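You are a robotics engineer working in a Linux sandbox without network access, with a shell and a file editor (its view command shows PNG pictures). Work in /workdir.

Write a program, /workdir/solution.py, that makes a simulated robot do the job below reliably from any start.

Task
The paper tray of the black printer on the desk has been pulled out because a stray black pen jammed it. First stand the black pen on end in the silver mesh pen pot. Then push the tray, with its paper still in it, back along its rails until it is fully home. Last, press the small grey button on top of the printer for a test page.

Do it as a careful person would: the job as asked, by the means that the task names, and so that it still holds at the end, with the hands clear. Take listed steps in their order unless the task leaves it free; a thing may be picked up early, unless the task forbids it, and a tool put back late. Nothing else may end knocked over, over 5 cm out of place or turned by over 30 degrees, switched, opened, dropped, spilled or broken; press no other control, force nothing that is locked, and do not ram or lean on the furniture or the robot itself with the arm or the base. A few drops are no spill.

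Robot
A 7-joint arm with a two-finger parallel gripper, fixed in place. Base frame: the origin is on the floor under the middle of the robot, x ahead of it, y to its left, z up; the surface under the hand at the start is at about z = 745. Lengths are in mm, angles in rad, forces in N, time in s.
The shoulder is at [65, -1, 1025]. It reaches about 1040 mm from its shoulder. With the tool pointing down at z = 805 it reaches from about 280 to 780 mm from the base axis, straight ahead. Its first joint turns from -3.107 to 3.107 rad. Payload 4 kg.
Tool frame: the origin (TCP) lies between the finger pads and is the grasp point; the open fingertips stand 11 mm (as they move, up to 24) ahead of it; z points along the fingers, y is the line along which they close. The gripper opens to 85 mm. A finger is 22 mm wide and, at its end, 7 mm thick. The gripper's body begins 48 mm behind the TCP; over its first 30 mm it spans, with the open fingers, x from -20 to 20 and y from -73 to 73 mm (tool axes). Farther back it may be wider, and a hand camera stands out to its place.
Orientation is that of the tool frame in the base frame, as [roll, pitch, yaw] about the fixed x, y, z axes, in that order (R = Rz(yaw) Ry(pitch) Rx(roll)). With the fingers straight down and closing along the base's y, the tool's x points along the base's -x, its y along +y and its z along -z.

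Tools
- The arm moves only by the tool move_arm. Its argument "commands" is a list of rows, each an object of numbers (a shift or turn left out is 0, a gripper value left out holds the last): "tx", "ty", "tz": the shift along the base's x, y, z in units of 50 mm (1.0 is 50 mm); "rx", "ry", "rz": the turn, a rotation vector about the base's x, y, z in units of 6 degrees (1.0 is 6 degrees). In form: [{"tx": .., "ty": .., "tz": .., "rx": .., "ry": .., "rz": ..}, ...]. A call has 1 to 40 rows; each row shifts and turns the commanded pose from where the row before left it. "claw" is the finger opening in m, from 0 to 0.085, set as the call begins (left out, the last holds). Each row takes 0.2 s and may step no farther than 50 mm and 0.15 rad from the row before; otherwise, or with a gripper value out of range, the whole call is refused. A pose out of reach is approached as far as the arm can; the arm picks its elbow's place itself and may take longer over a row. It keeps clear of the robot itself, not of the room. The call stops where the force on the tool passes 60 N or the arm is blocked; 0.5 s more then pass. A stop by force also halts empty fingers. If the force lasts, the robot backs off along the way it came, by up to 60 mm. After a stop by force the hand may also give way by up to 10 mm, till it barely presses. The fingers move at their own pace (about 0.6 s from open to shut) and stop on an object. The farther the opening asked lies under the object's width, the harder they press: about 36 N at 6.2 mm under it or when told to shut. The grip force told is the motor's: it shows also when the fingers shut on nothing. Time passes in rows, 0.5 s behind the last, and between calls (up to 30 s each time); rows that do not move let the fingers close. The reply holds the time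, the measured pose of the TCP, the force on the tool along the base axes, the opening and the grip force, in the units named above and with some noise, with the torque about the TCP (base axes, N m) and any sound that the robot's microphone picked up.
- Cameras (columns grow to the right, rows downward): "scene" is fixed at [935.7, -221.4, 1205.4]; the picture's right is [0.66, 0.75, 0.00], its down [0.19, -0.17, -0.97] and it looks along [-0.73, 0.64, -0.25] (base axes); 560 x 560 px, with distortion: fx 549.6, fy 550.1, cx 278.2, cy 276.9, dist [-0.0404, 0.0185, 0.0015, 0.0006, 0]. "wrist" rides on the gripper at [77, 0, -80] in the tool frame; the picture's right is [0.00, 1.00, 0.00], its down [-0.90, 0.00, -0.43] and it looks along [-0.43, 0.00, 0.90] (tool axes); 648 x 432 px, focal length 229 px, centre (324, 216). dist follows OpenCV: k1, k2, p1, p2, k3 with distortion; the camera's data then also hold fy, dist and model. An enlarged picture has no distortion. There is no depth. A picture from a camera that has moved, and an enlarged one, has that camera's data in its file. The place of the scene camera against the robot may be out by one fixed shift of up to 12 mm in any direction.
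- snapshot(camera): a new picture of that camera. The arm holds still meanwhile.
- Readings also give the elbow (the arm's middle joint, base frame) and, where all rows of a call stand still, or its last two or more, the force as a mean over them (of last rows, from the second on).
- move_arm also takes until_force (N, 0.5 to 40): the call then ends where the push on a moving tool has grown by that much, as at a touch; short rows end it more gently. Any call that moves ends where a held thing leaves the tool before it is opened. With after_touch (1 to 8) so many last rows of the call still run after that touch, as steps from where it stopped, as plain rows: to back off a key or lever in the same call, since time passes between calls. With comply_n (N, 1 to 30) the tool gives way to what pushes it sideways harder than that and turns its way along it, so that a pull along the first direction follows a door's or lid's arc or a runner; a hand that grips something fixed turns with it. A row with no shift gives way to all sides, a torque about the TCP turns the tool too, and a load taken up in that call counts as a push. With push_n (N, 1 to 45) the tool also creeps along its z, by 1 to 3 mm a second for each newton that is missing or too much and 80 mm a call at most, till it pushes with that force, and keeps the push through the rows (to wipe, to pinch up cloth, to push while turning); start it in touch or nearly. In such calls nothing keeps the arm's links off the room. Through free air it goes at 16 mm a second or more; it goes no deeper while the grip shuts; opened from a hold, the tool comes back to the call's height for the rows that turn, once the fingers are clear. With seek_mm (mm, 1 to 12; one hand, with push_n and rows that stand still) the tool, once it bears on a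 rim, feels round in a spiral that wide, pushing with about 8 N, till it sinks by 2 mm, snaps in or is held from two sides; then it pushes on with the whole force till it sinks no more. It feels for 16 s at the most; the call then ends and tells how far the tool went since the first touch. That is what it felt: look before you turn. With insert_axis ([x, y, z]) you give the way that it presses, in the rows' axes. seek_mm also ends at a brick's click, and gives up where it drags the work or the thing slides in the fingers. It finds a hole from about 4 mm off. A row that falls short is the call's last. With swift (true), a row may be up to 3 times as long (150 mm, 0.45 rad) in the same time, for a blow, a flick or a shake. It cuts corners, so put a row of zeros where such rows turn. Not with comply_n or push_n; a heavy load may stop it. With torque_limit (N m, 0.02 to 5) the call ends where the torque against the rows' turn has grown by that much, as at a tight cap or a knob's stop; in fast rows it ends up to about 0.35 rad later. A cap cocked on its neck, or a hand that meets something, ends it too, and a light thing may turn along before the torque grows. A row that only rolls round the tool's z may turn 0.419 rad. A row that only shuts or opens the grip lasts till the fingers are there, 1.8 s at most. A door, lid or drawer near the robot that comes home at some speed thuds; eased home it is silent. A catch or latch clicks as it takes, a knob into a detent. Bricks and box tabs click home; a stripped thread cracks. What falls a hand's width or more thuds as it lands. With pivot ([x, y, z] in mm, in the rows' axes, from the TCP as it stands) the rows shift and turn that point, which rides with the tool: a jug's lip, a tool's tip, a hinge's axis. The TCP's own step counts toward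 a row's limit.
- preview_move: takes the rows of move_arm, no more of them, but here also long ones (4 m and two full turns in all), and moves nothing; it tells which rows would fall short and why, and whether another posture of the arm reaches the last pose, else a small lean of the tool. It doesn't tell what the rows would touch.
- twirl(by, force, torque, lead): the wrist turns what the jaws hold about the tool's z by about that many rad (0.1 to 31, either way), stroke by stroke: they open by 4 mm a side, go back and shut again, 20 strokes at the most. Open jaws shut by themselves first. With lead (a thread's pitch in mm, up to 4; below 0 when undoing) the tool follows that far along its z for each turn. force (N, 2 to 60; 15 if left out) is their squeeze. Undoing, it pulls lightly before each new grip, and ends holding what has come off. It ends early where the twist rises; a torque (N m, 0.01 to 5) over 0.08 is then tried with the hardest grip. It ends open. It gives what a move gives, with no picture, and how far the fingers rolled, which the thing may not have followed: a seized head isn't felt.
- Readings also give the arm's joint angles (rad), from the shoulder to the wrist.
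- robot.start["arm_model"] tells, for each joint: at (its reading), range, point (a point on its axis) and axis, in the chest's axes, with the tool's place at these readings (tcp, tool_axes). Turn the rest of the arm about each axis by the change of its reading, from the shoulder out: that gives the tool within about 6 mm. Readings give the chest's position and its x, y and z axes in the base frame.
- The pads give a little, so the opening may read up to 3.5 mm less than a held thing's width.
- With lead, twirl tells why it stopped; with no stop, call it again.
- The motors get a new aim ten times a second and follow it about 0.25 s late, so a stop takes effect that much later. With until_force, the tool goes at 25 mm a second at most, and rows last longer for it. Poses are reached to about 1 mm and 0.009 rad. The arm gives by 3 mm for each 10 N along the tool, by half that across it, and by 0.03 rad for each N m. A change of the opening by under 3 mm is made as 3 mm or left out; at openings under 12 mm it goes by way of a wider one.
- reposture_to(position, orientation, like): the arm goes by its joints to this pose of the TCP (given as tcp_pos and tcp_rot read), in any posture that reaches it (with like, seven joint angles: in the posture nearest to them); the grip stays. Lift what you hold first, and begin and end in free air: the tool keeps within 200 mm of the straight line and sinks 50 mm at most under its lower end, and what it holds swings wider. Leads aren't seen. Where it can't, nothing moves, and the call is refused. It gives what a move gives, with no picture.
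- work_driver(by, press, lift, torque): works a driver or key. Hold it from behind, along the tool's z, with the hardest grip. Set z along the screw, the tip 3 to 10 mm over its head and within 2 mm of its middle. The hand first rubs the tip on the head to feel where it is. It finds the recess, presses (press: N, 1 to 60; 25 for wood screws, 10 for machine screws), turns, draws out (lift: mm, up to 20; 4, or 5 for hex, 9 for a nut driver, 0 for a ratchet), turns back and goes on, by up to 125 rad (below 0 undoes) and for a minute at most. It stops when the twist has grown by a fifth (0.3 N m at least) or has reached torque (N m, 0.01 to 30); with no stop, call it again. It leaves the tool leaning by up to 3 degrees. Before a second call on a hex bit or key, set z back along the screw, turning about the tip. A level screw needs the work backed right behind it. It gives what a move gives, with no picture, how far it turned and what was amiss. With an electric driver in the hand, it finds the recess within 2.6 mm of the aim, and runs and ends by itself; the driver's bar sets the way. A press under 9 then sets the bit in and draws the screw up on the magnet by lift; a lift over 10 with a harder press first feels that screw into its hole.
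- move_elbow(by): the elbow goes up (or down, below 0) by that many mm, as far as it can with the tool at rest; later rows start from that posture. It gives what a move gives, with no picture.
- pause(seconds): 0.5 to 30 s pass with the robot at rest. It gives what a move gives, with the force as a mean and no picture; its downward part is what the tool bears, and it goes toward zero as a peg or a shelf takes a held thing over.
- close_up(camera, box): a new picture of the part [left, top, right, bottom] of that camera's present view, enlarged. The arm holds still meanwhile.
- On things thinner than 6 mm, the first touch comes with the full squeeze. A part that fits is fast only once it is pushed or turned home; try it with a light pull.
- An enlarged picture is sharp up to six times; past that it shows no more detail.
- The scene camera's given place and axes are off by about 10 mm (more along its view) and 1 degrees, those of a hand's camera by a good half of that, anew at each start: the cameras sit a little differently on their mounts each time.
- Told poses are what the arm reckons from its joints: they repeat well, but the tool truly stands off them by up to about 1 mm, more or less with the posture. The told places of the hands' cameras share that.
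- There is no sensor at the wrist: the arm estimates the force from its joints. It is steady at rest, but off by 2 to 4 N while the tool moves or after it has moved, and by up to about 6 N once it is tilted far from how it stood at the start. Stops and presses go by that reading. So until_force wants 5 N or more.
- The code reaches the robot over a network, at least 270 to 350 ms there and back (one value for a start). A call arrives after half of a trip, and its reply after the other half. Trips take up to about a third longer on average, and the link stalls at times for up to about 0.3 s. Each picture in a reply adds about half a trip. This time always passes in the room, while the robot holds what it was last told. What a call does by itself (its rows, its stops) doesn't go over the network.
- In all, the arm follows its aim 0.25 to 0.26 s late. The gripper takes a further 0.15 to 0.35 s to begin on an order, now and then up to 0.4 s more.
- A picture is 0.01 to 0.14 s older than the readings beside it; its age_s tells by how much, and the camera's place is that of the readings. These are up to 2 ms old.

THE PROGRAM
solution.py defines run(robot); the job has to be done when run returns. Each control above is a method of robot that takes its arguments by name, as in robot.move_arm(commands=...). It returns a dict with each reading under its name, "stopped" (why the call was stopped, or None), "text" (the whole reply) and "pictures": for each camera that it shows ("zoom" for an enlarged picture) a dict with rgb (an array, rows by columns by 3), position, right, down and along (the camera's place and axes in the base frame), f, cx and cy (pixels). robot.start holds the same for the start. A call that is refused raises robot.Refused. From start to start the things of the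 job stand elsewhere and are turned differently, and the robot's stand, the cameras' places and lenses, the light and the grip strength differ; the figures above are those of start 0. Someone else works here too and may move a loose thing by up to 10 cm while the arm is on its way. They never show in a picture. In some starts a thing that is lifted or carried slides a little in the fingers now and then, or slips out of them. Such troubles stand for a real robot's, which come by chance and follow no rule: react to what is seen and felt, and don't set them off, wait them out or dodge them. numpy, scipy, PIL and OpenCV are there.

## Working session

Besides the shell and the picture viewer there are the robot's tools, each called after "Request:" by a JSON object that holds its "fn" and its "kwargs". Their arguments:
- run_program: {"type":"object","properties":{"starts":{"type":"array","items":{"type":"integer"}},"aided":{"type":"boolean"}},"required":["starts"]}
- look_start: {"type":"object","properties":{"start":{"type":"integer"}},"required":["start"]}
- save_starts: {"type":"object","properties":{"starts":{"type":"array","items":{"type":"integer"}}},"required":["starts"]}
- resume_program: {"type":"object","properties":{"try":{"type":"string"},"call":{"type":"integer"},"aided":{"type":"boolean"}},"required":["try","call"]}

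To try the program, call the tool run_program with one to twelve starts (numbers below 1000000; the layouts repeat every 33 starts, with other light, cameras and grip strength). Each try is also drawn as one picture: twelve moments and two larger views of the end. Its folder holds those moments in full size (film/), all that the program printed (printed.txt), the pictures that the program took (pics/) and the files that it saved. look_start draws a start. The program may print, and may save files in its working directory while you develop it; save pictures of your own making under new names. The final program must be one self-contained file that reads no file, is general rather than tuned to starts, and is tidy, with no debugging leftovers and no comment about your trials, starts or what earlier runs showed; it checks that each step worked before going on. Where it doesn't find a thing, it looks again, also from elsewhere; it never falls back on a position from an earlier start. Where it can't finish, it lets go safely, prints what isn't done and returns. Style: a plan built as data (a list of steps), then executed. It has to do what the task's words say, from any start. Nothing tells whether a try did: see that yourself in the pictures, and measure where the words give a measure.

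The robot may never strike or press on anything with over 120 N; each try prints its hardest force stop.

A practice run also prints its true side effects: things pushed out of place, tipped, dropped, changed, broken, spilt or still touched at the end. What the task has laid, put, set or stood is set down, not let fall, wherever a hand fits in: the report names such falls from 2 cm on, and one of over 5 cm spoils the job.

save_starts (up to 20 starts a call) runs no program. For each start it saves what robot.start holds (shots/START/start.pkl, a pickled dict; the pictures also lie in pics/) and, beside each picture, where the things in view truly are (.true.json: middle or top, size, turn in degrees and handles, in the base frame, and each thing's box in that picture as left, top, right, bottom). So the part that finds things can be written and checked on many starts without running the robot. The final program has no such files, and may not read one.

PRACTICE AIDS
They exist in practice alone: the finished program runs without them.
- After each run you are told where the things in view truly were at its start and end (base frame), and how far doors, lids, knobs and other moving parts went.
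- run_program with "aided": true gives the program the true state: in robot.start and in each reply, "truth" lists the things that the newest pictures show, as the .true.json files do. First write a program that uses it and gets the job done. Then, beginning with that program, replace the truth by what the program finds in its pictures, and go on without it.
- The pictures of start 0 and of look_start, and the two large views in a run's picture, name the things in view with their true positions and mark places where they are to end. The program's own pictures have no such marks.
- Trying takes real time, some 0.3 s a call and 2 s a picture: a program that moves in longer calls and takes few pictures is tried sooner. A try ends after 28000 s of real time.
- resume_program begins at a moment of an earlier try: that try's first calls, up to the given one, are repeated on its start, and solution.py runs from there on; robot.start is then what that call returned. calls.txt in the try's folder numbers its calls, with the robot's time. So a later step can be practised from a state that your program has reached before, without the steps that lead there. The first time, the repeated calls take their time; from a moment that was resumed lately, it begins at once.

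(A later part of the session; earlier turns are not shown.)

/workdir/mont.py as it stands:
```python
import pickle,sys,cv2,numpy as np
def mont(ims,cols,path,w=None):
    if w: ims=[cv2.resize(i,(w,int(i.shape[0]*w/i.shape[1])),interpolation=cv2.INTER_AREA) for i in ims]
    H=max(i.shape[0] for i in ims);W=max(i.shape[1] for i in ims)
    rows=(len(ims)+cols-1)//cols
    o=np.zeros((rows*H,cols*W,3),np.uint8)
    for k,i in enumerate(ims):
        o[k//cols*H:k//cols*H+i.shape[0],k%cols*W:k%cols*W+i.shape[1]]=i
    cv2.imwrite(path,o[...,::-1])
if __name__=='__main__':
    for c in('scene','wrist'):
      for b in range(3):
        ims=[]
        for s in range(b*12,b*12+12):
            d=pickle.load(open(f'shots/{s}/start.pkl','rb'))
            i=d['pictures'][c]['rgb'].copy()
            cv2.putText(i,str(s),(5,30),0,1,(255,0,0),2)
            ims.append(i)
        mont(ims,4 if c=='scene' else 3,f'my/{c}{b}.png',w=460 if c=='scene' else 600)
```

View /workdir/my/scene0.png

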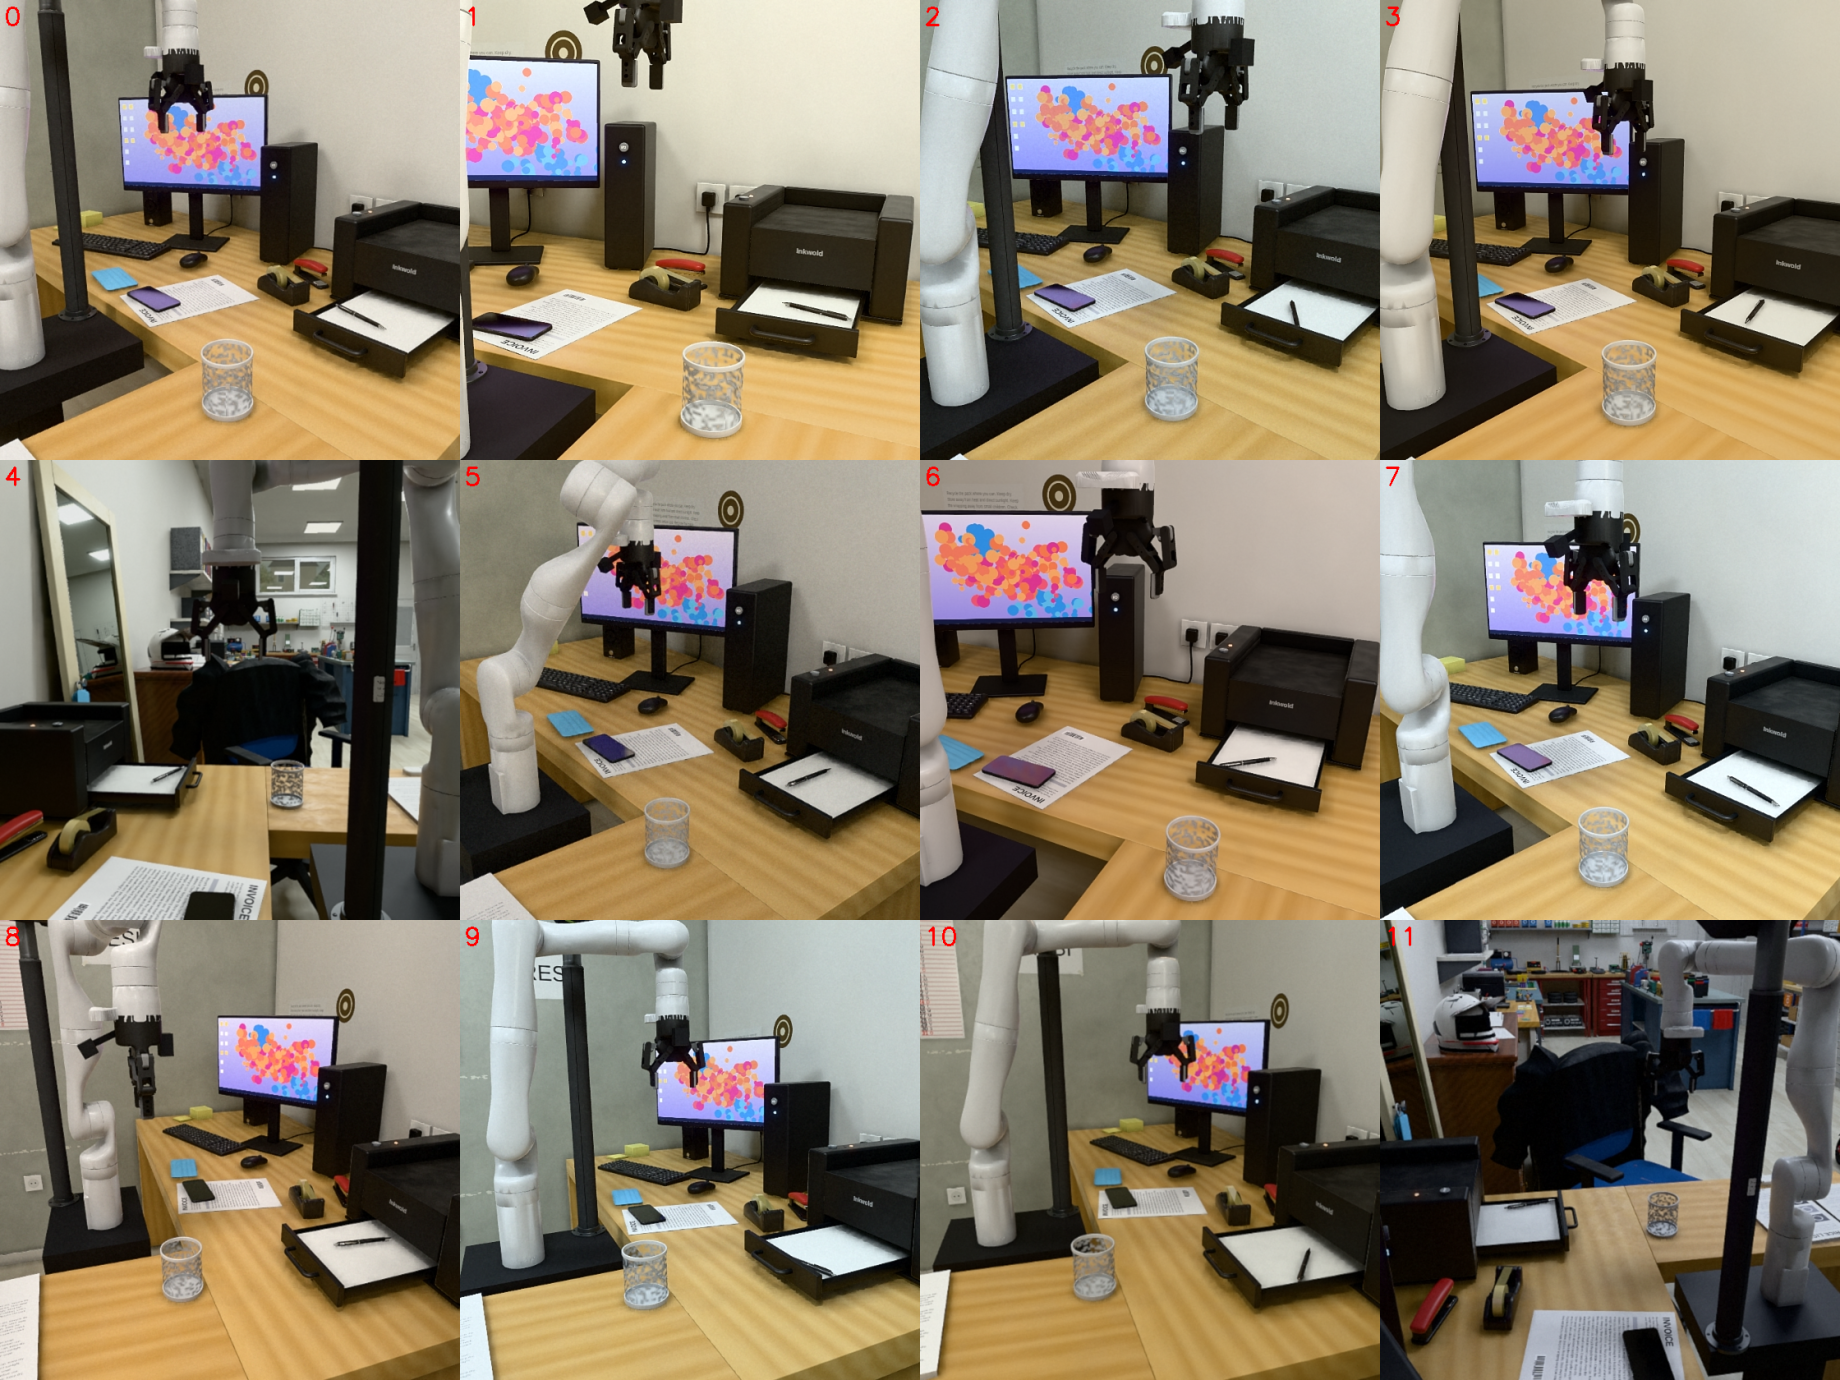

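View /workdir/my/wrist0.png

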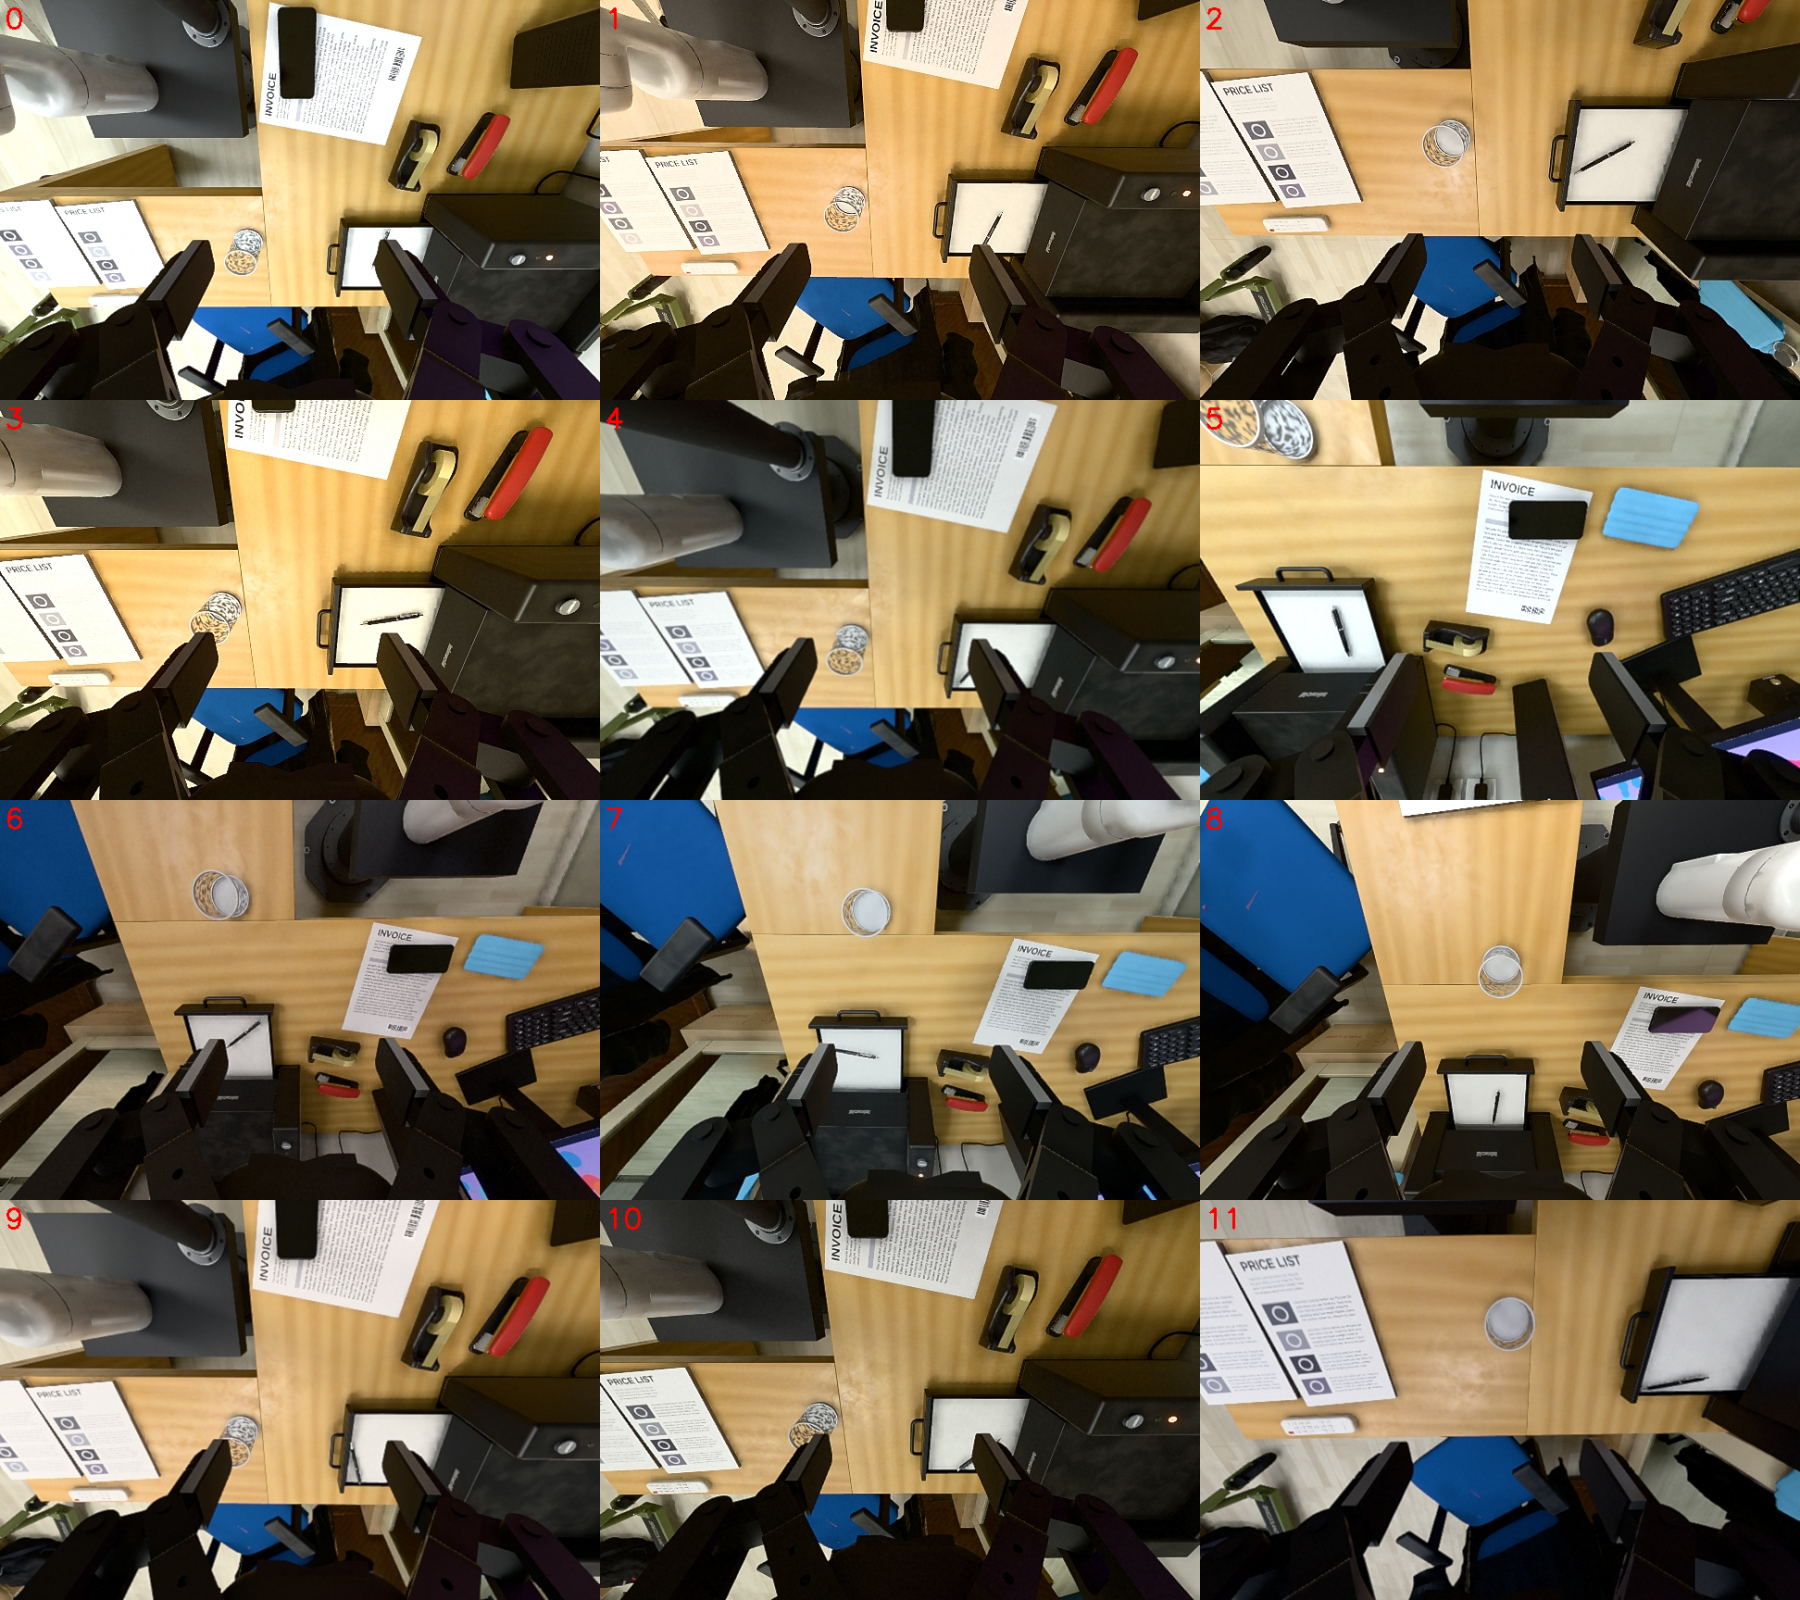

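View /workdir/my/scene1.png

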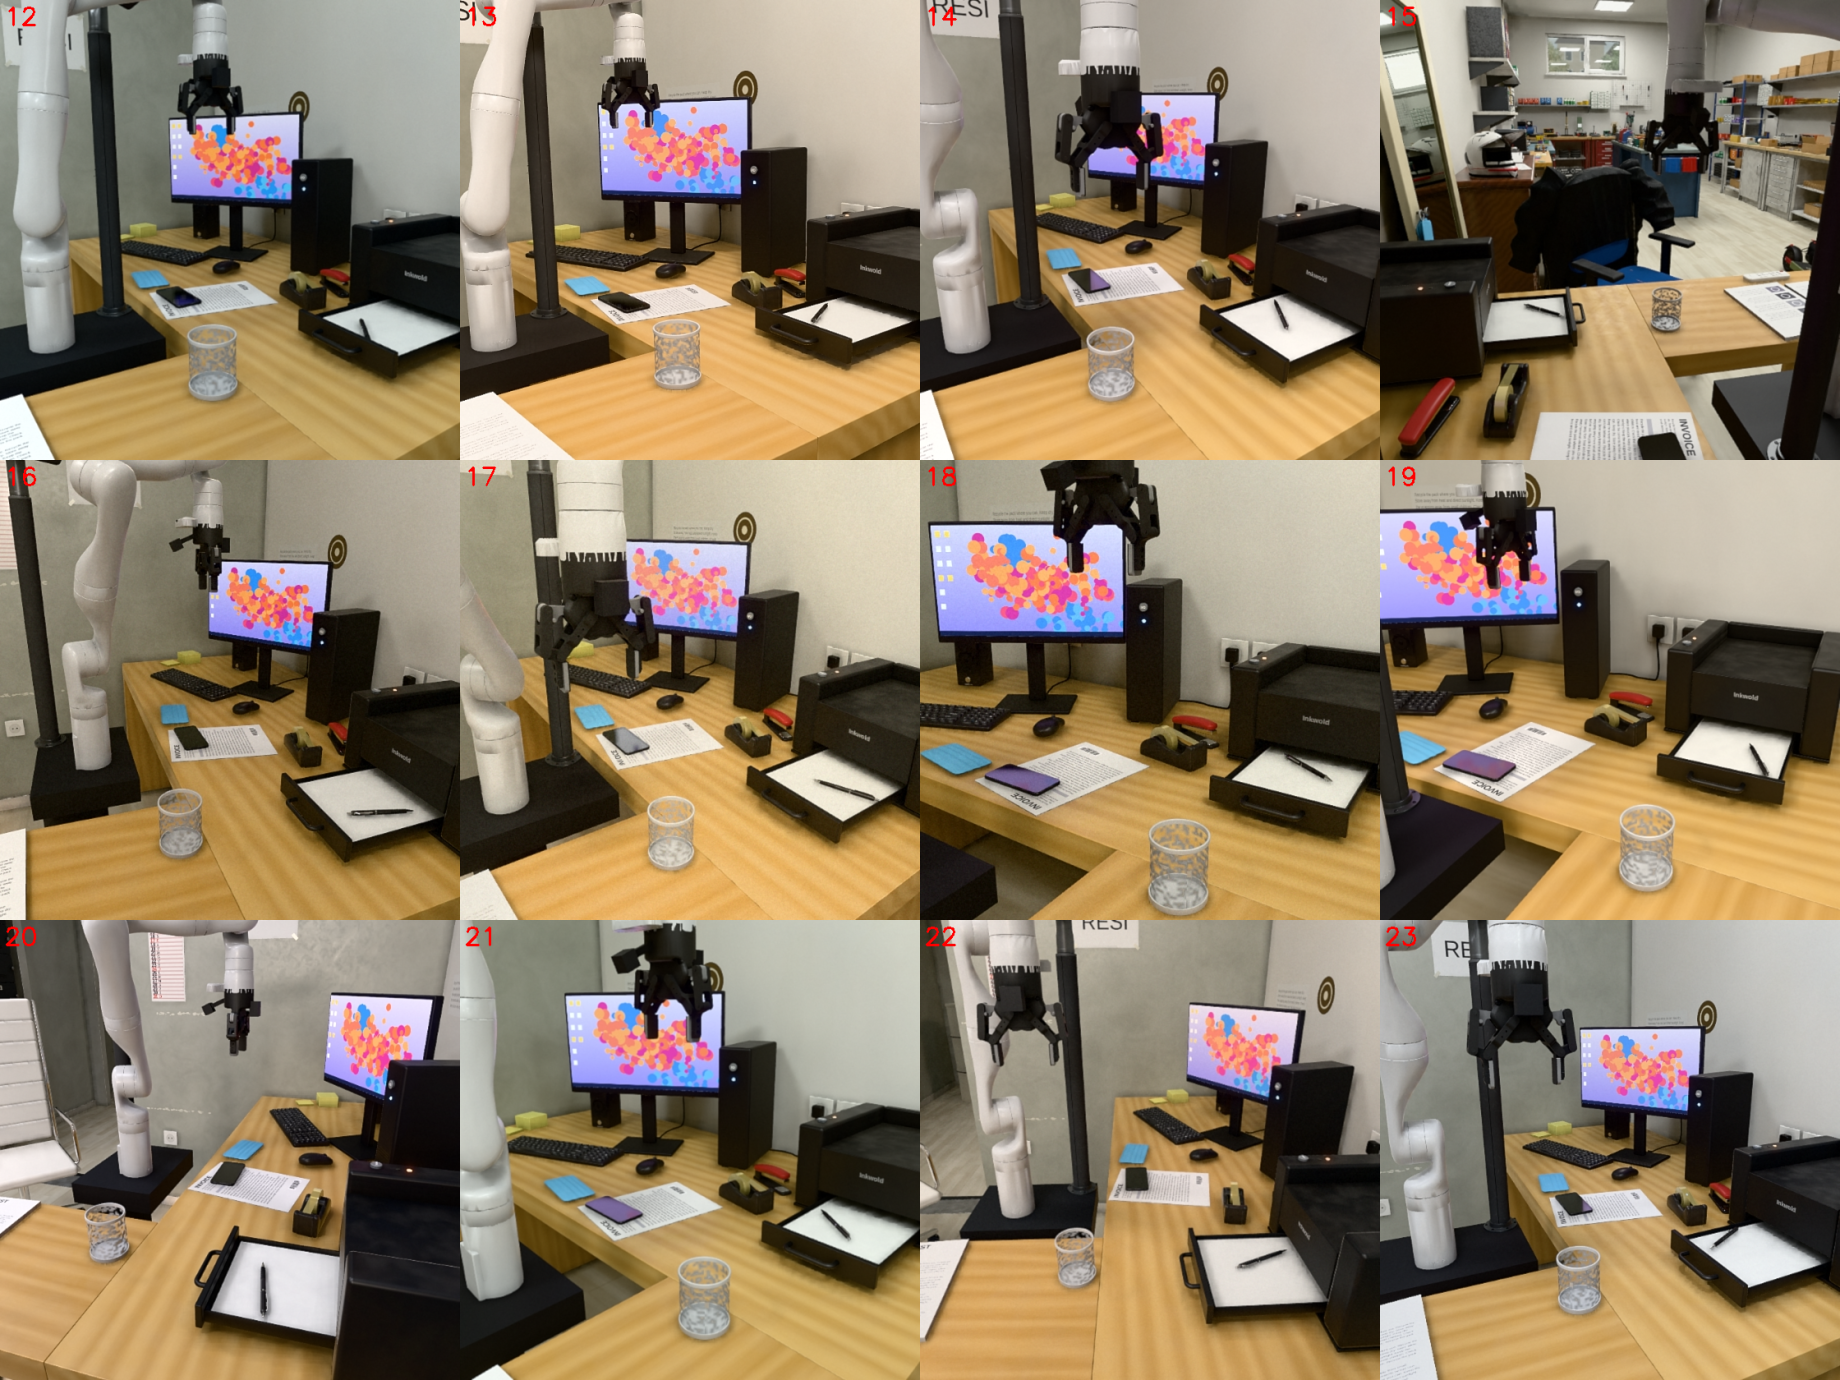

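View /workdir/my/wrist1.png

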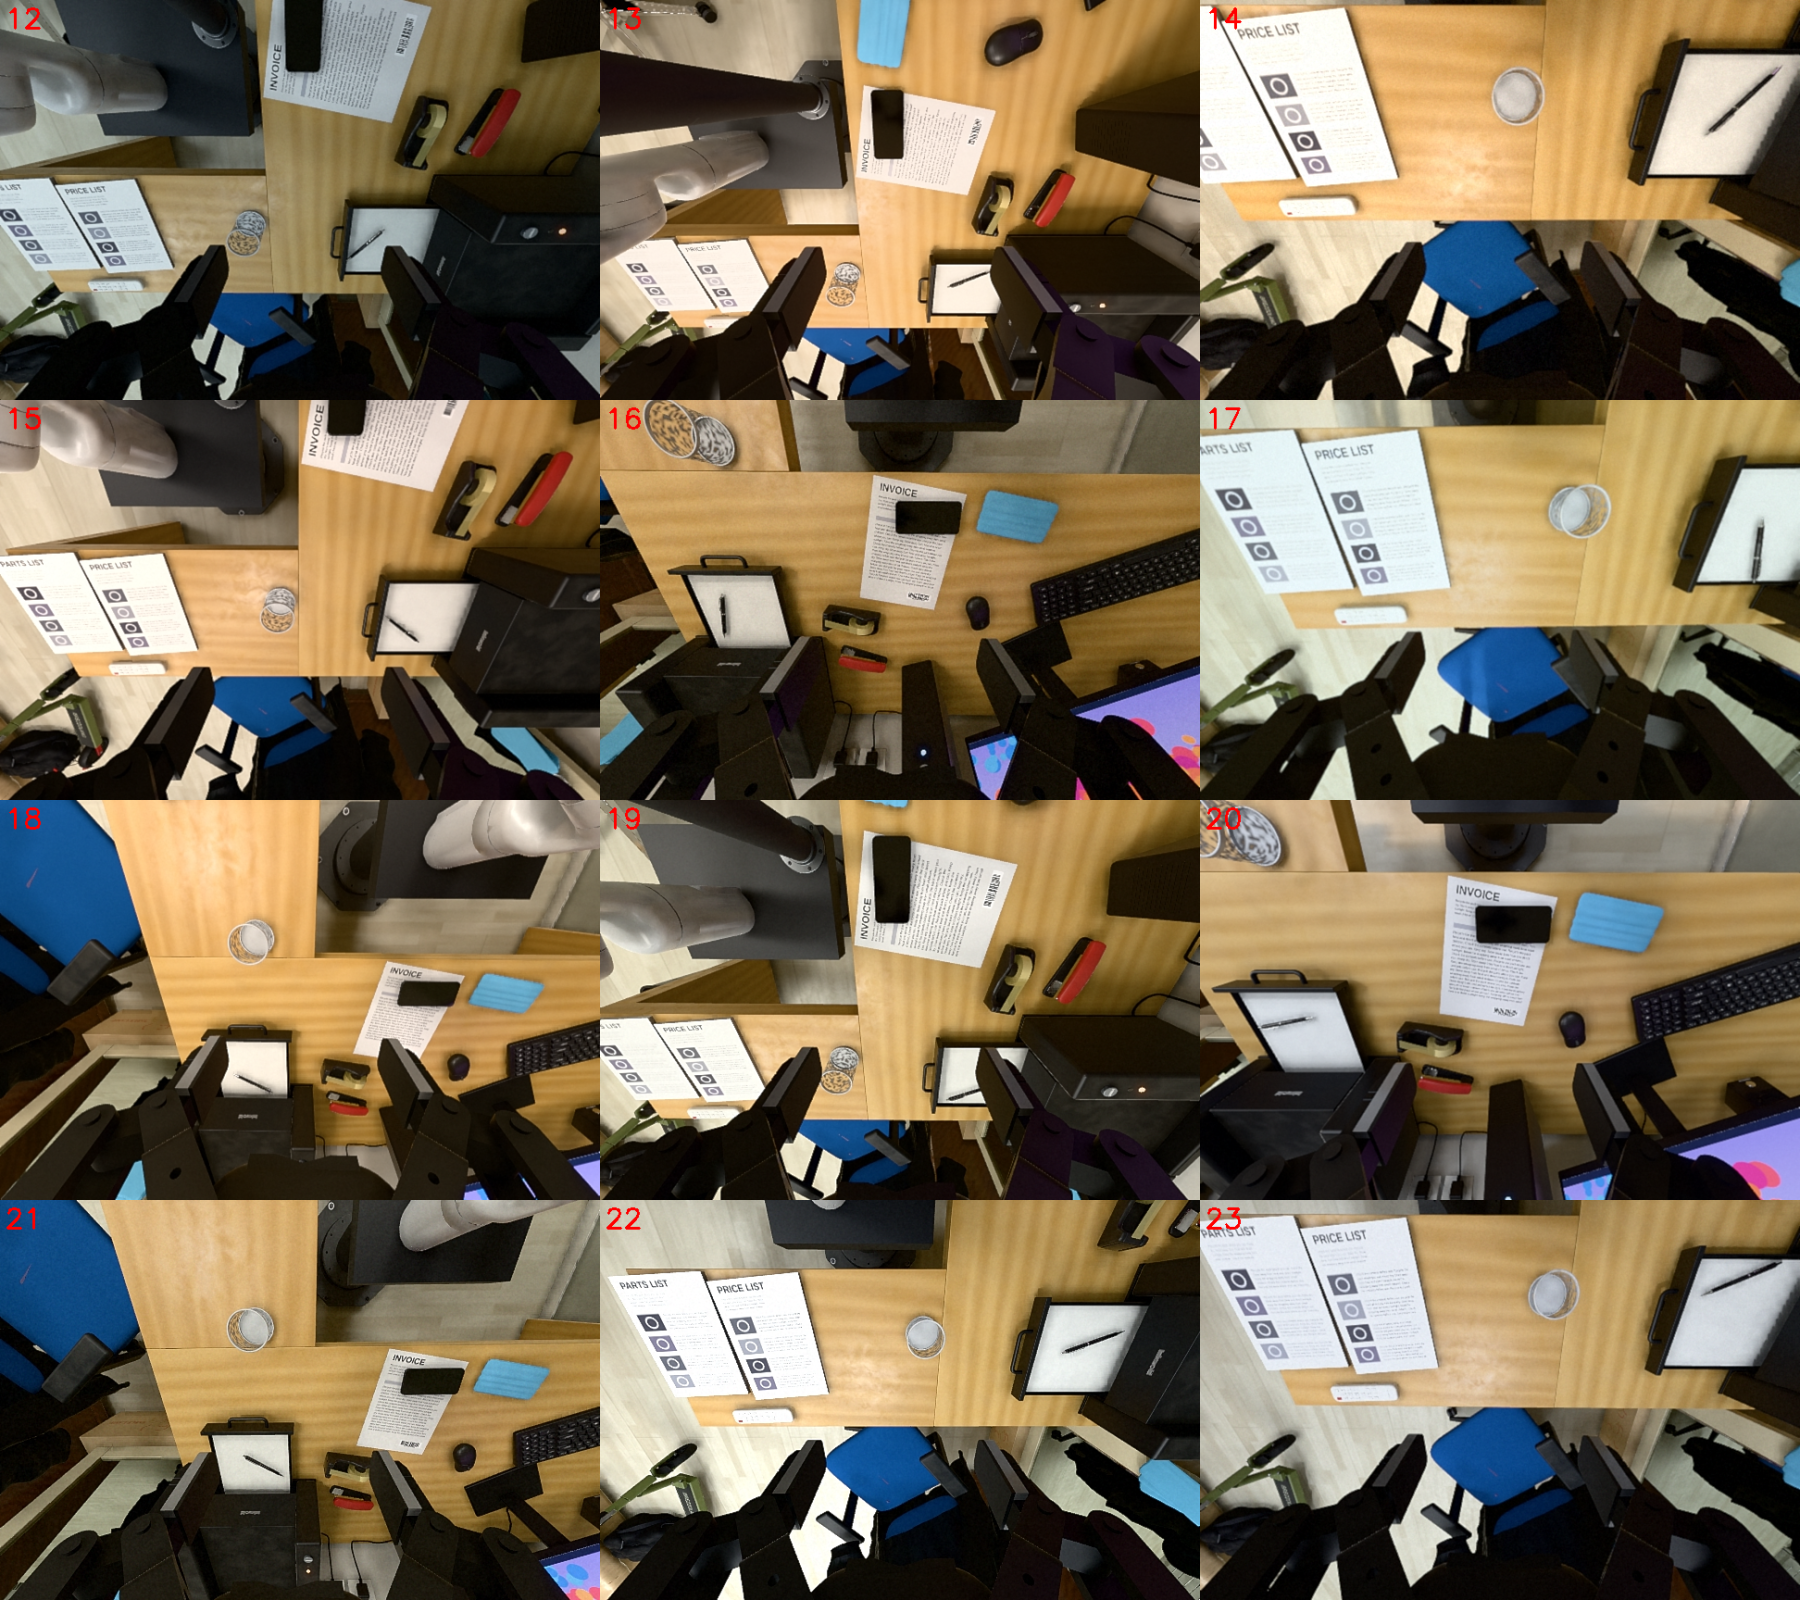

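```bash
cd /workdir; cat > cams.py <<'E'
import pickle,os,numpy as np
from scipy.spatial.transform import Rotation as Rot
np.set_printoptions(precision=2,suppress=True,linewidth=150)
for s in range(0,36,2):
    d=pickle.load(open(f'shots/{s}/start.pkl','rb'))
    R=Rot.from_euler('xyz',d['tcp_rot']).as_matrix();w=d['pictures']['wrist'];sc=d['pictures']['scene']
    print(s,R.T@(w['position']-d['tcp_pos']),R.T@w['along'],R.T@w['right'],w['f'],w['cx'],w['cy'],w.get('dist'),w['rgb'].shape,'|',sc['f'],sc['rgb'].shape,np.array(d['joint angles']))
E
python3 cams.py
cat > solution.py <<'E'
import numpy as np, pickle
from scipy.spatial.transform import Rotation as Rot
def rot(r): return Rot.from_euler('xyz',r).as_matrix()
class A:
    def __init__(s,robot): s.r=robot; s.last=robot.start; s.n=0; s.log=[]
    def go(s,p,R,**k):
        p0=np.array(s.last['tcp_pos']);R0=rot(s.last['tcp_rot'])
        d=np.array(p)-p0;w=Rot.from_matrix(R@R0.T).as_rotvec()
        n=int(max(1,np.ceil(np.linalg.norm(d)/40),np.ceil(np.linalg.norm(w)/.13)))
        row=dict(zip(('tx','ty','tz','rx','ry','rz'),map(float,np.r_[d/50/n,w/np.radians(6)/n])))
        s.last=s.r.move_arm(commands=[row]*n,**k)
        print('GO',p,'->',s.last['text'],list(s.last['pictures']) if 'pictures' in s.last else None)
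        return s.last
    def keep(s,name,r):
        s.log.append((name,r)); print(name,list(r.keys()))
def tool(az,tilt=0,tdir=0):
    R=rot([np.pi,0,az])
    return Rot.from_rotvec(tilt*np.array([np.sin(tdir),-np.cos(tdir),0])).as_matrix()@R
def run(robot):
    a=A(robot)
    print(robot.start.get('truth'))
    a.go([490,520,1000],tool(-np.pi/2,np.radians(20),np.pi/2))
    r=robot.snapshot(camera='wrist');a.keep('w1',r);print(r['text'])
    r=robot.close_up(camera='wrist',box=[150,20,500,300]);a.keep('w1z',r);print(r['text'],{k:v for k,v in r['pictures']['zoom'].items() if k!='rgb'})
    a.go([380,520,1000],tool(-np.pi,np.radians(20),np.pi/2))
    a.keep('w2',robot.snapshot(camera='wrist'))
    a.keep('w2z',robot.close_up(camera='wrist',box=[200,20,600,300]))
    a.go([450,200,980],tool(-np.pi))
    a.keep('w3',robot.snapshot(camera='wrist'))
    a.keep('w3z',robot.close_up(camera='wrist',box=[220,80,420,280]))
    a.keep('s3',robot.snapshot(camera='scene'))
    a.keep('s3t',robot.close_up(camera='scene',box=[340,230,560,470]))
    for nm,az,c in(('front85',np.radians(139),.085),('front30',np.radians(139),.03),('front0',np.radians(139),.0),('side0',np.radians(229),.0),('side85',np.radians(229),.085)):
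        a.go([450,200,980],tool(az),claw=c)
        a.last=robot.pause(seconds=1)
        a.keep(nm,robot.close_up(camera='scene',box=[130,70,430,370]))
    print(robot.preview_move(commands=[{'tx':10,'ty':3}]))
    print(robot.preview_move(commands=[{'rz':20},{'rz':20},{'rz':20}]))
    pickle.dump(a.log,open('log.pkl','wb'))
E
```

```text
0 [ 77.8    0.37 -80.8 ] [-0.43  0.    0.9 ] [-0.  1. -0.] 229.2 324.0 216.0 None (432, 648, 3) | 549.6 (560, 560, 3) [ 1.31  0.1   0.02  1.33 -0.    1.71  1.85]
2 [ 77.26   0.45 -80.93] [-0.43  0.    0.9 ] [-0.  1. -0.] 229.2 324.0 216.0 None (432, 648, 3) | 603.3 (560, 560, 3) [ 0.89  0.25  0.08  1.17 -0.02  1.72  2.32]
4 [ 77.24  -0.25 -81.16] [-0.43  0.    0.9 ] [ 0.  1. -0.] 229.2 324.0 216.0 None (432, 648, 3) | 464.6 (560, 560, 3) [1.49 0.12 0.   1.47 0.   1.55 1.65]
6 [ 76.6   -0.66 -81.1 ] [-0.43  0.    0.9 ] [ 0.  1. -0.] 229.2 324.0 216.0 None (432, 648, 3) | 606.6 (560, 560, 3) [-0.38  0.04  0.49  1.38 -0.02  1.72 -2.27]
8 [ 77.3   -0.36 -80.7 ] [-0.43  0.    0.9 ] [0. 1. 0.] 229.2 324.0 216.0 None (432, 648, 3) | 495.8 (560, 560, 3) [-1.31  0.1   0.02  1.49 -0.    1.55 -1.81]
10 [ 77.1    0.59 -81.2 ] [-0.43  0.    0.9 ] [ 0.  1. -0.] 229.2 324.0 216.0 None (432, 648, 3) | 530.8 (560, 560, 3) [ 1.4   0.23  0.1   1.34 -0.02  1.58  1.84]
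12 [ 77.1    0.48 -80.6 ] [-0.43 -0.    0.9 ] [0. 1. 0.] 229.2 324.0 216.0 None (432, 648, 3) | 536.0 (560, 560, 3) [ 1.27  0.11 -0.    1.3   0.    1.74  1.87]
14 [ 76.84   0.88 -80.75] [-0.43 -0.    0.9 ] [-0.  1.  0.] 229.2 324.0 216.0 None (432, 648, 3) | 519.8 (560, 560, 3) [-0.01  0.27 -0.62  1.33  0.16  1.58  2.56]
16 [ 77.34   0.61 -80.66] [-0.43 -0.    0.9 ] [-0.  1. -0.] 229.2 324.0 216.0 None (432, 648, 3) | 488.2 (560, 560, 3) [ 1.87 -0.47  1.22  1.38  0.46  1.9   2.61]
18 [ 76.4   -0.69 -80.6 ] [-0.43  0.    0.9 ] [0. 1. 0.] 229.2 324.0 216.0 None (432, 648, 3) | 662.5 (560, 560, 3) [-0.65  0.07  0.41  1.33 -0.03  1.75 -2.09]
20 [ 76.4   -0.31 -80.8 ] [-0.43 -0.    0.9 ] [-0.  1. -0.] 229.2 324.0 216.0 None (432, 648, 3) | 500.2 (560, 560, 3) [ 1.88 -0.46  1.25  1.62  0.44  1.67  2.52]
22 [ 76.54   0.33 -80.85] [-0.43 -0.    0.9 ] [-0.  1.  0.] 229.2 324.0 216.0 None (432, 648, 3) | 483.3 (560, 560, 3) [ 0.44  0.04 -0.01  1.25  0.    1.84  2.68]
24 [ 77.7    0.19 -81.  ] [-0.43 -0.    0.9 ] [-0.  1. -0.] 229.2 324.0 216.0 None (432, 648, 3) | 714.5 (560, 560, 3) [ 2.17 -0.31  1.36  1.38  0.32  1.82  2.4 ]
26 [ 76.2  -0.  -81.1] [-0.43 -0.    0.9 ] [0. 1. 0.] 229.2 324.0 216.0 None (432, 648, 3) | 525.0 (560, 560, 3) [-0.31  0.04  0.45  1.3  -0.02  1.8  -2.39]
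28 [ 77.14  -0.35 -81.06] [-0.43  0.    0.9 ] [ 0.  1. -0.] 229.2 324.0 216.0 None (432, 648, 3) | 518.1 (560, 560, 3) [-0.48  0.4  -1.17  1.33  0.37  1.63  2.52]
30 [ 76.6  -0.5 -80.9] [-0.43 -0.    0.9 ] [0. 1. 0.] 229.2 324.0 216.0 None (432, 648, 3) | 518.5 (560, 560, 3) [-0.42  0.36 -1.03  1.33  0.3   1.62  2.58]
32 [ 76.7   -0.14 -80.8 ] [-0.43  0.    0.9 ] [ 0.  1. -0.] 229.2 324.0 216.0 None (432, 648, 3) | 560.0 (560, 560, 3) [ 0.66  0.24 -0.05  1.32  0.01  1.58  2.44]
34 [ 76.7    0.65 -80.8 ] [-0.43 -0.    0.9 ] [-0.  1.  0.] 229.2 324.0 216.0 None (432, 648, 3) | 550.8 (560, 560, 3) [ 1.73  0.16 -0.    1.42  0.    1.56  1.41]
```

Request:
{"fn": "run_program", "kwargs": {"starts": [0], "aided": true}}

```text
start 0: the program ran to its end; ended at 35 s after 28 calls; force stops 0; side effects: none; picture: runs/003_start0/film.png
truly, at the start (base frame, mm): pen middle [455.0, 566.0, 787.0], turned -11.0 degrees; pen pot middle [450.0, 200.0, 794.0], turned 90.0 degrees; laser printer paper tray middle [490.0, 571.0, 774.0], slid to 220.0 (shut 0.0, open 246.0); laser printer print button middle [333.0, 725.0, 964.0], slid to -0.0 (shut 0.0, open 3.0); invoice middle [50.0, 420.0, 746.0], turned 170.0 degrees
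truly, at the end (base frame, mm): pen middle [455.0, 566.0, 787.0], turned -11.0 degrees; pen pot middle [450.0, 200.0, 794.0], turned 90.0 degrees; laser printer paper tray middle [490.0, 571.0, 774.0], slid to 220.0 (shut 0.0, open 246.0); laser printer print button middle [333.0, 725.0, 964.0], slid to -0.0 (shut 0.0, open 3.0); price list middle [475.0, -175.0, 750.0], turned 95.0 degrees
truly, parts that move: laser printer paper tray slides from 0 (shut) to 246 (open) mm: 220 at the start, 220 to 220 on the way, 220 at the end; laser printer print button slides from 0 (shut) to 3 (open) mm: -0 at the start, -0 to -0 on the way, -0 at the end; stapler arm turns from 0 (shut) to 9 (open) degrees: -0 at the start, -0 to -0 on the way, -0 at the end; computer power button slides from 0 (shut) to 3 (open) mm: -0 at the start, -0 to -0 on the way, -0 at the end
, 0.0], [0.0, 1.0, 0.0], [0.0, 0.0, 1.0]] []
side85 ['stopped', 'text', '1.85 times; it has an f, cx and cy of its own', 'truth', 'pictures']
{'stopped': None, 'text': 'would fall short: row 1 (row 1: joint 6, 7 at its end (1 is at the shoulder); short by 334.0 mm and 0.0 rad; no clear posture reaches the last pose from here)', 'would fall short': 'row 1 (row 1: joint 6, 7 at its end (1 is at the shoulder); short by 334.0 mm and 0.0 rad; no clear posture reaches the last pose from here)', 'truth': [{'name': 'pen', 'centre': [455.0, 566.0, 787.0], 'size': [142.0, 12.0, 10.0], 'yaw': -11.0, 'tilt': 0, 'foot_top_z': [782.0, 792.0]}, {'name': 'pen pot', 'centre': [450.0, 200.0, 794.0], 'size': [80.0, 80.0, 98.0], 'yaw': 90.0, 'tilt': 0, 'foot_top_z': [745.0, 843.0]}, {'name': 'laser printer paper tray', 'centre': [490.0, 571.0, 774.0], 'handles': [[490.0, 429.0, 785.0]], 'moves': 'slides', 'axis': [0.0, -1.0, 0.0],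 'now': 220.0, 'shut_open': [0.0, 246.0]}, {'name': 'laser printer print button', 'centre': [333.0, 725.0, 964.0], 'handles': [[333.0, 725.0, 968.0]], 'moves': 'slides', 'axis': [0.0, 0.0, -1.0], 'now': -0.0, 'shut_open': [0.0, 3.0]}, {'name': 'price list', 'centre': [475.0, -175.0, 750.0], 'size': [210.0, 297.0, 11.0], 'yaw': 95.0, 'tilt': 0, 'foot_top_z': [745.0, 756.0]}], 'pictures': {}}
{'stopped': None, 'text': 'would fall short: row 1, 2 (row 1: joint 6, 7 at its end (1 is at the shoulder); short by 1.0 mm and 1.431 rad; another posture of the arm reaches the last pose)', 'would fall short': 'row 1, 2 (row 1: joint 6, 7 at its end (1 is at the shoulder); short by 1.0 mm and 1.431 rad; another posture of the arm reaches the last pose)', 'truth': [{'name': 'pen', 'centre': [455.0, 566.0, 787.0], 'size': [142.0, 12.0, 10.0], 'yaw': -11.0, 'tilt': 0, 'foot_top_z': [782.0, 792.0]}, {'name': 'pen pot', 'centre': [450.0, 200.0, 794.0], 'size': [80.0, 80.0, 98.0], 'yaw': 90.0, 'tilt': 0, 'foot_top_z': [745.0, 843.0]}, {'name': 'laser printer paper tray', 'centre': [490.0, 571.0, 774.0], 'handles': [[490.0, 429.0, 785.0]], 'moves': 'slides', 'axis': [0.0, -1.0, 0.0], 'now': 220.0, 'shut_open': [0.0, 246.0]}, {'name': 'laser printer print button', 'centre': [333.0, 725.0, 964.0], 'handles': [[333.0, 725.0, 968.0]], 'moves': 'slides', 'axis': [0.0, 0.0, -1.0], 'now': -0.0, 'shut_open': [0.0, 3.0]}, {'name': 'price list', 'centre': [475.0, -175.0, 750.0], 'size': [210.0, 297.0, 11.0], 'yaw': 95.0, 'tilt': 0, 'foot_top_z': [745.0, 756.0]}], 'pictures': {}}
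```

```bash
cd /workdir/runs/003_start0; ls -R . | head -70; cat calls.txt | cut -c1-200; cut -c1-400 printed.txt | sed -n 2,40p
```

```text
.:
calls.txt
film
film.png
log.pkl
pics
printed.txt
solution.py

./film:
00_0s.png
01_8s.png
02_8s.png
03_13s.png
04_13s.png
05_19s.png
06_19s.png
07_25s.png
08_25s.png
09_30s.png
10_30s.png
11_35s.png

./pics:
000_scene.json
000_scene.png
000_wrist.json
000_wrist.png
002_wrist.json
002_wrist.png
003_zoom.json
003_zoom.png
006_wrist.json
006_wrist.png
007_zoom.json
007_zoom.png
009_wrist.json
009_wrist.png
010_zoom.json
010_zoom.png
011_scene.json
011_scene.png
012_zoom.json
012_zoom.png
015_zoom.json
015_zoom.png
019_zoom.json
019_zoom.png
023_zoom.json
023_zoom.png
027_zoom.json
027_zoom.png
030_zoom.json
030_zoom.png
1 4.2 s move_arm
2 4.5 s snapshot
3 5.0 s close_up
4 8.1 s move_arm
5 8.4 s snapshot
6 8.9 s close_up
7 11.6 s move_arm
8 11.9 s snapshot
9 12.4 s close_up
10 12.9 s snapshot
11 13.3 s close_up
12 15.5 s move_arm
13 17.3 s pause
14 17.6 s close_up
15 19.2 s move_arm
16 21.1 s pause
17 21.4 s close_up
18 23.0 s move_arm
19 24.8 s pause
20 25.1 s close_up
21 28.6 s move_arm
22 30.4 s pause
23 30.8 s close_up
24 32.4 s move_arm
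25 34.2 s pause
26 34.5 s close_up
27 35.0 s preview_move
28 35.3 s preview_move
GO [490, 520, 1000] -> time: 4.2
tcp_pos: [460.7, 503.2, 1015.3]
tcp_rot: [3.114, 0.325, -1.721]
ft_force: [-1.0, -0.8, -0.2]
wrist_torque: [0.13, -0.28, -0.02]
width: 85.3
finger_force: 0.1
joint angles: [0.358, 1.248, -1.925, 1.059, 1.442, 1.703, 3.063]
elbow: [436.8, 125.9, 1164.1]
out of reach, approached as far as the arm can: row 12 (row 12: joint 7 at its end (1 is at the shoulder); short by 5.0 mm and 0.017 rad)
joints allow a turn about the tool's z of: [6.283, 0.0]
chest position: [0.1, 0.1, 1024.9]
chest axes: [[1.0, -0.0001, 0.0], [0.0001, 1.0, 0.0], [0.0, 0.0, 1.0]] []
w1 ['stopped', 'text', 'taken', 'truth', 'pictures']
taken
w1z ['stopped', 'text', '1.54 times; it has an f, cx and cy of its own', 'truth', 'pictures']
1.54 times; it has an f, cx and cy of its own {'position': array([ 447.4,  405.8, 1067.4]), 'right': array([-0.9896,  0.1416,  0.0247]), 'down': array([0.1188, 0.7087, 0.6955]), 'along': array([ 0.081 ,  0.6912, -0.7181]), 'f': 353.7, 'cx': 322.5, 'cy': 302.4, 'age_s': 0.022}
GO [380, 520, 1000] -> time: 8.1
tcp_pos: [380.4, 519.9, 999.6]
tcp_rot: [2.794, 0.002, -3.14]
ft_force: [-0.1, 0.3, -1.2]
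wrist_torque: [0.08, -0.11, 0.01]
width: 85.3
finger_force: 0.0
joint angles: [0.361, 1.213, -1.843, 1.279, 1.346, 1.578, 1.415]
elbow: [431.9, 126.2, 1178.0]
joints allow a turn about the tool's z of: [5.585, -1.571]
chest position: [0.1, 0.1, 1024.9]
chest axes: [[1.0, 0.0, 0.0], [0.0, 1.0, 0.0], [0.0, 0.0, 1.0]] []
w2 ['stopped', 'text', 'taken', 'truth', 'pictures']
w2z ['stopped', 'text', '1.54 times; it has an f, cx and cy of its own', 'truth', 'pictures']
GO [450, 200, 980] -> time: 11.6
tcp_pos: [449.5, 200.3, 980.3]
tcp_rot: [3.135, -0.005, -3.138]
ft_force: [-0.5, 1.2, -0.1]
wrist_torque: [-0.07, -0.06, -0.01]
width: 85.3
finger_force: 0.0
joint angles: [-0.26, 1.086, -1.794, 1.595, 1.065, 1.749, 1.707]
```

```bash
cd /workdir; cat > m2.py <<'E'
import sys,cv2,glob
from mont import mont
out,cols=sys.argv[1],int(sys.argv[2])
w=int(sys.argv[3]) or None
ims=[]
for f in sys.argv[4:]:
    i=cv2.imread(f)[...,::-1].copy(); cv2.putText(i,'/'.join(f.split('/')[-3::2])[-28:],(5,18),0,.55,(255,0,0),2); ims.append(i)
mont(ims,cols,out,w)
E
P=runs/003_start0/pics; python3 m2.py my/a.png 3 0 $P/002_wrist.png $P/003_zoom.png $P/006_wrist.png $P/007_zoom.png $P/009_wrist.png $P/010_zoom.png;  python3 m2.py my/b.png 3 0 $P/012_zoom.png $P/015_zoom.png $P/019_zoom.png $P/023_zoom.png $P/027_zoom.png $P/030_zoom.png
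```

```text
(no output)
```

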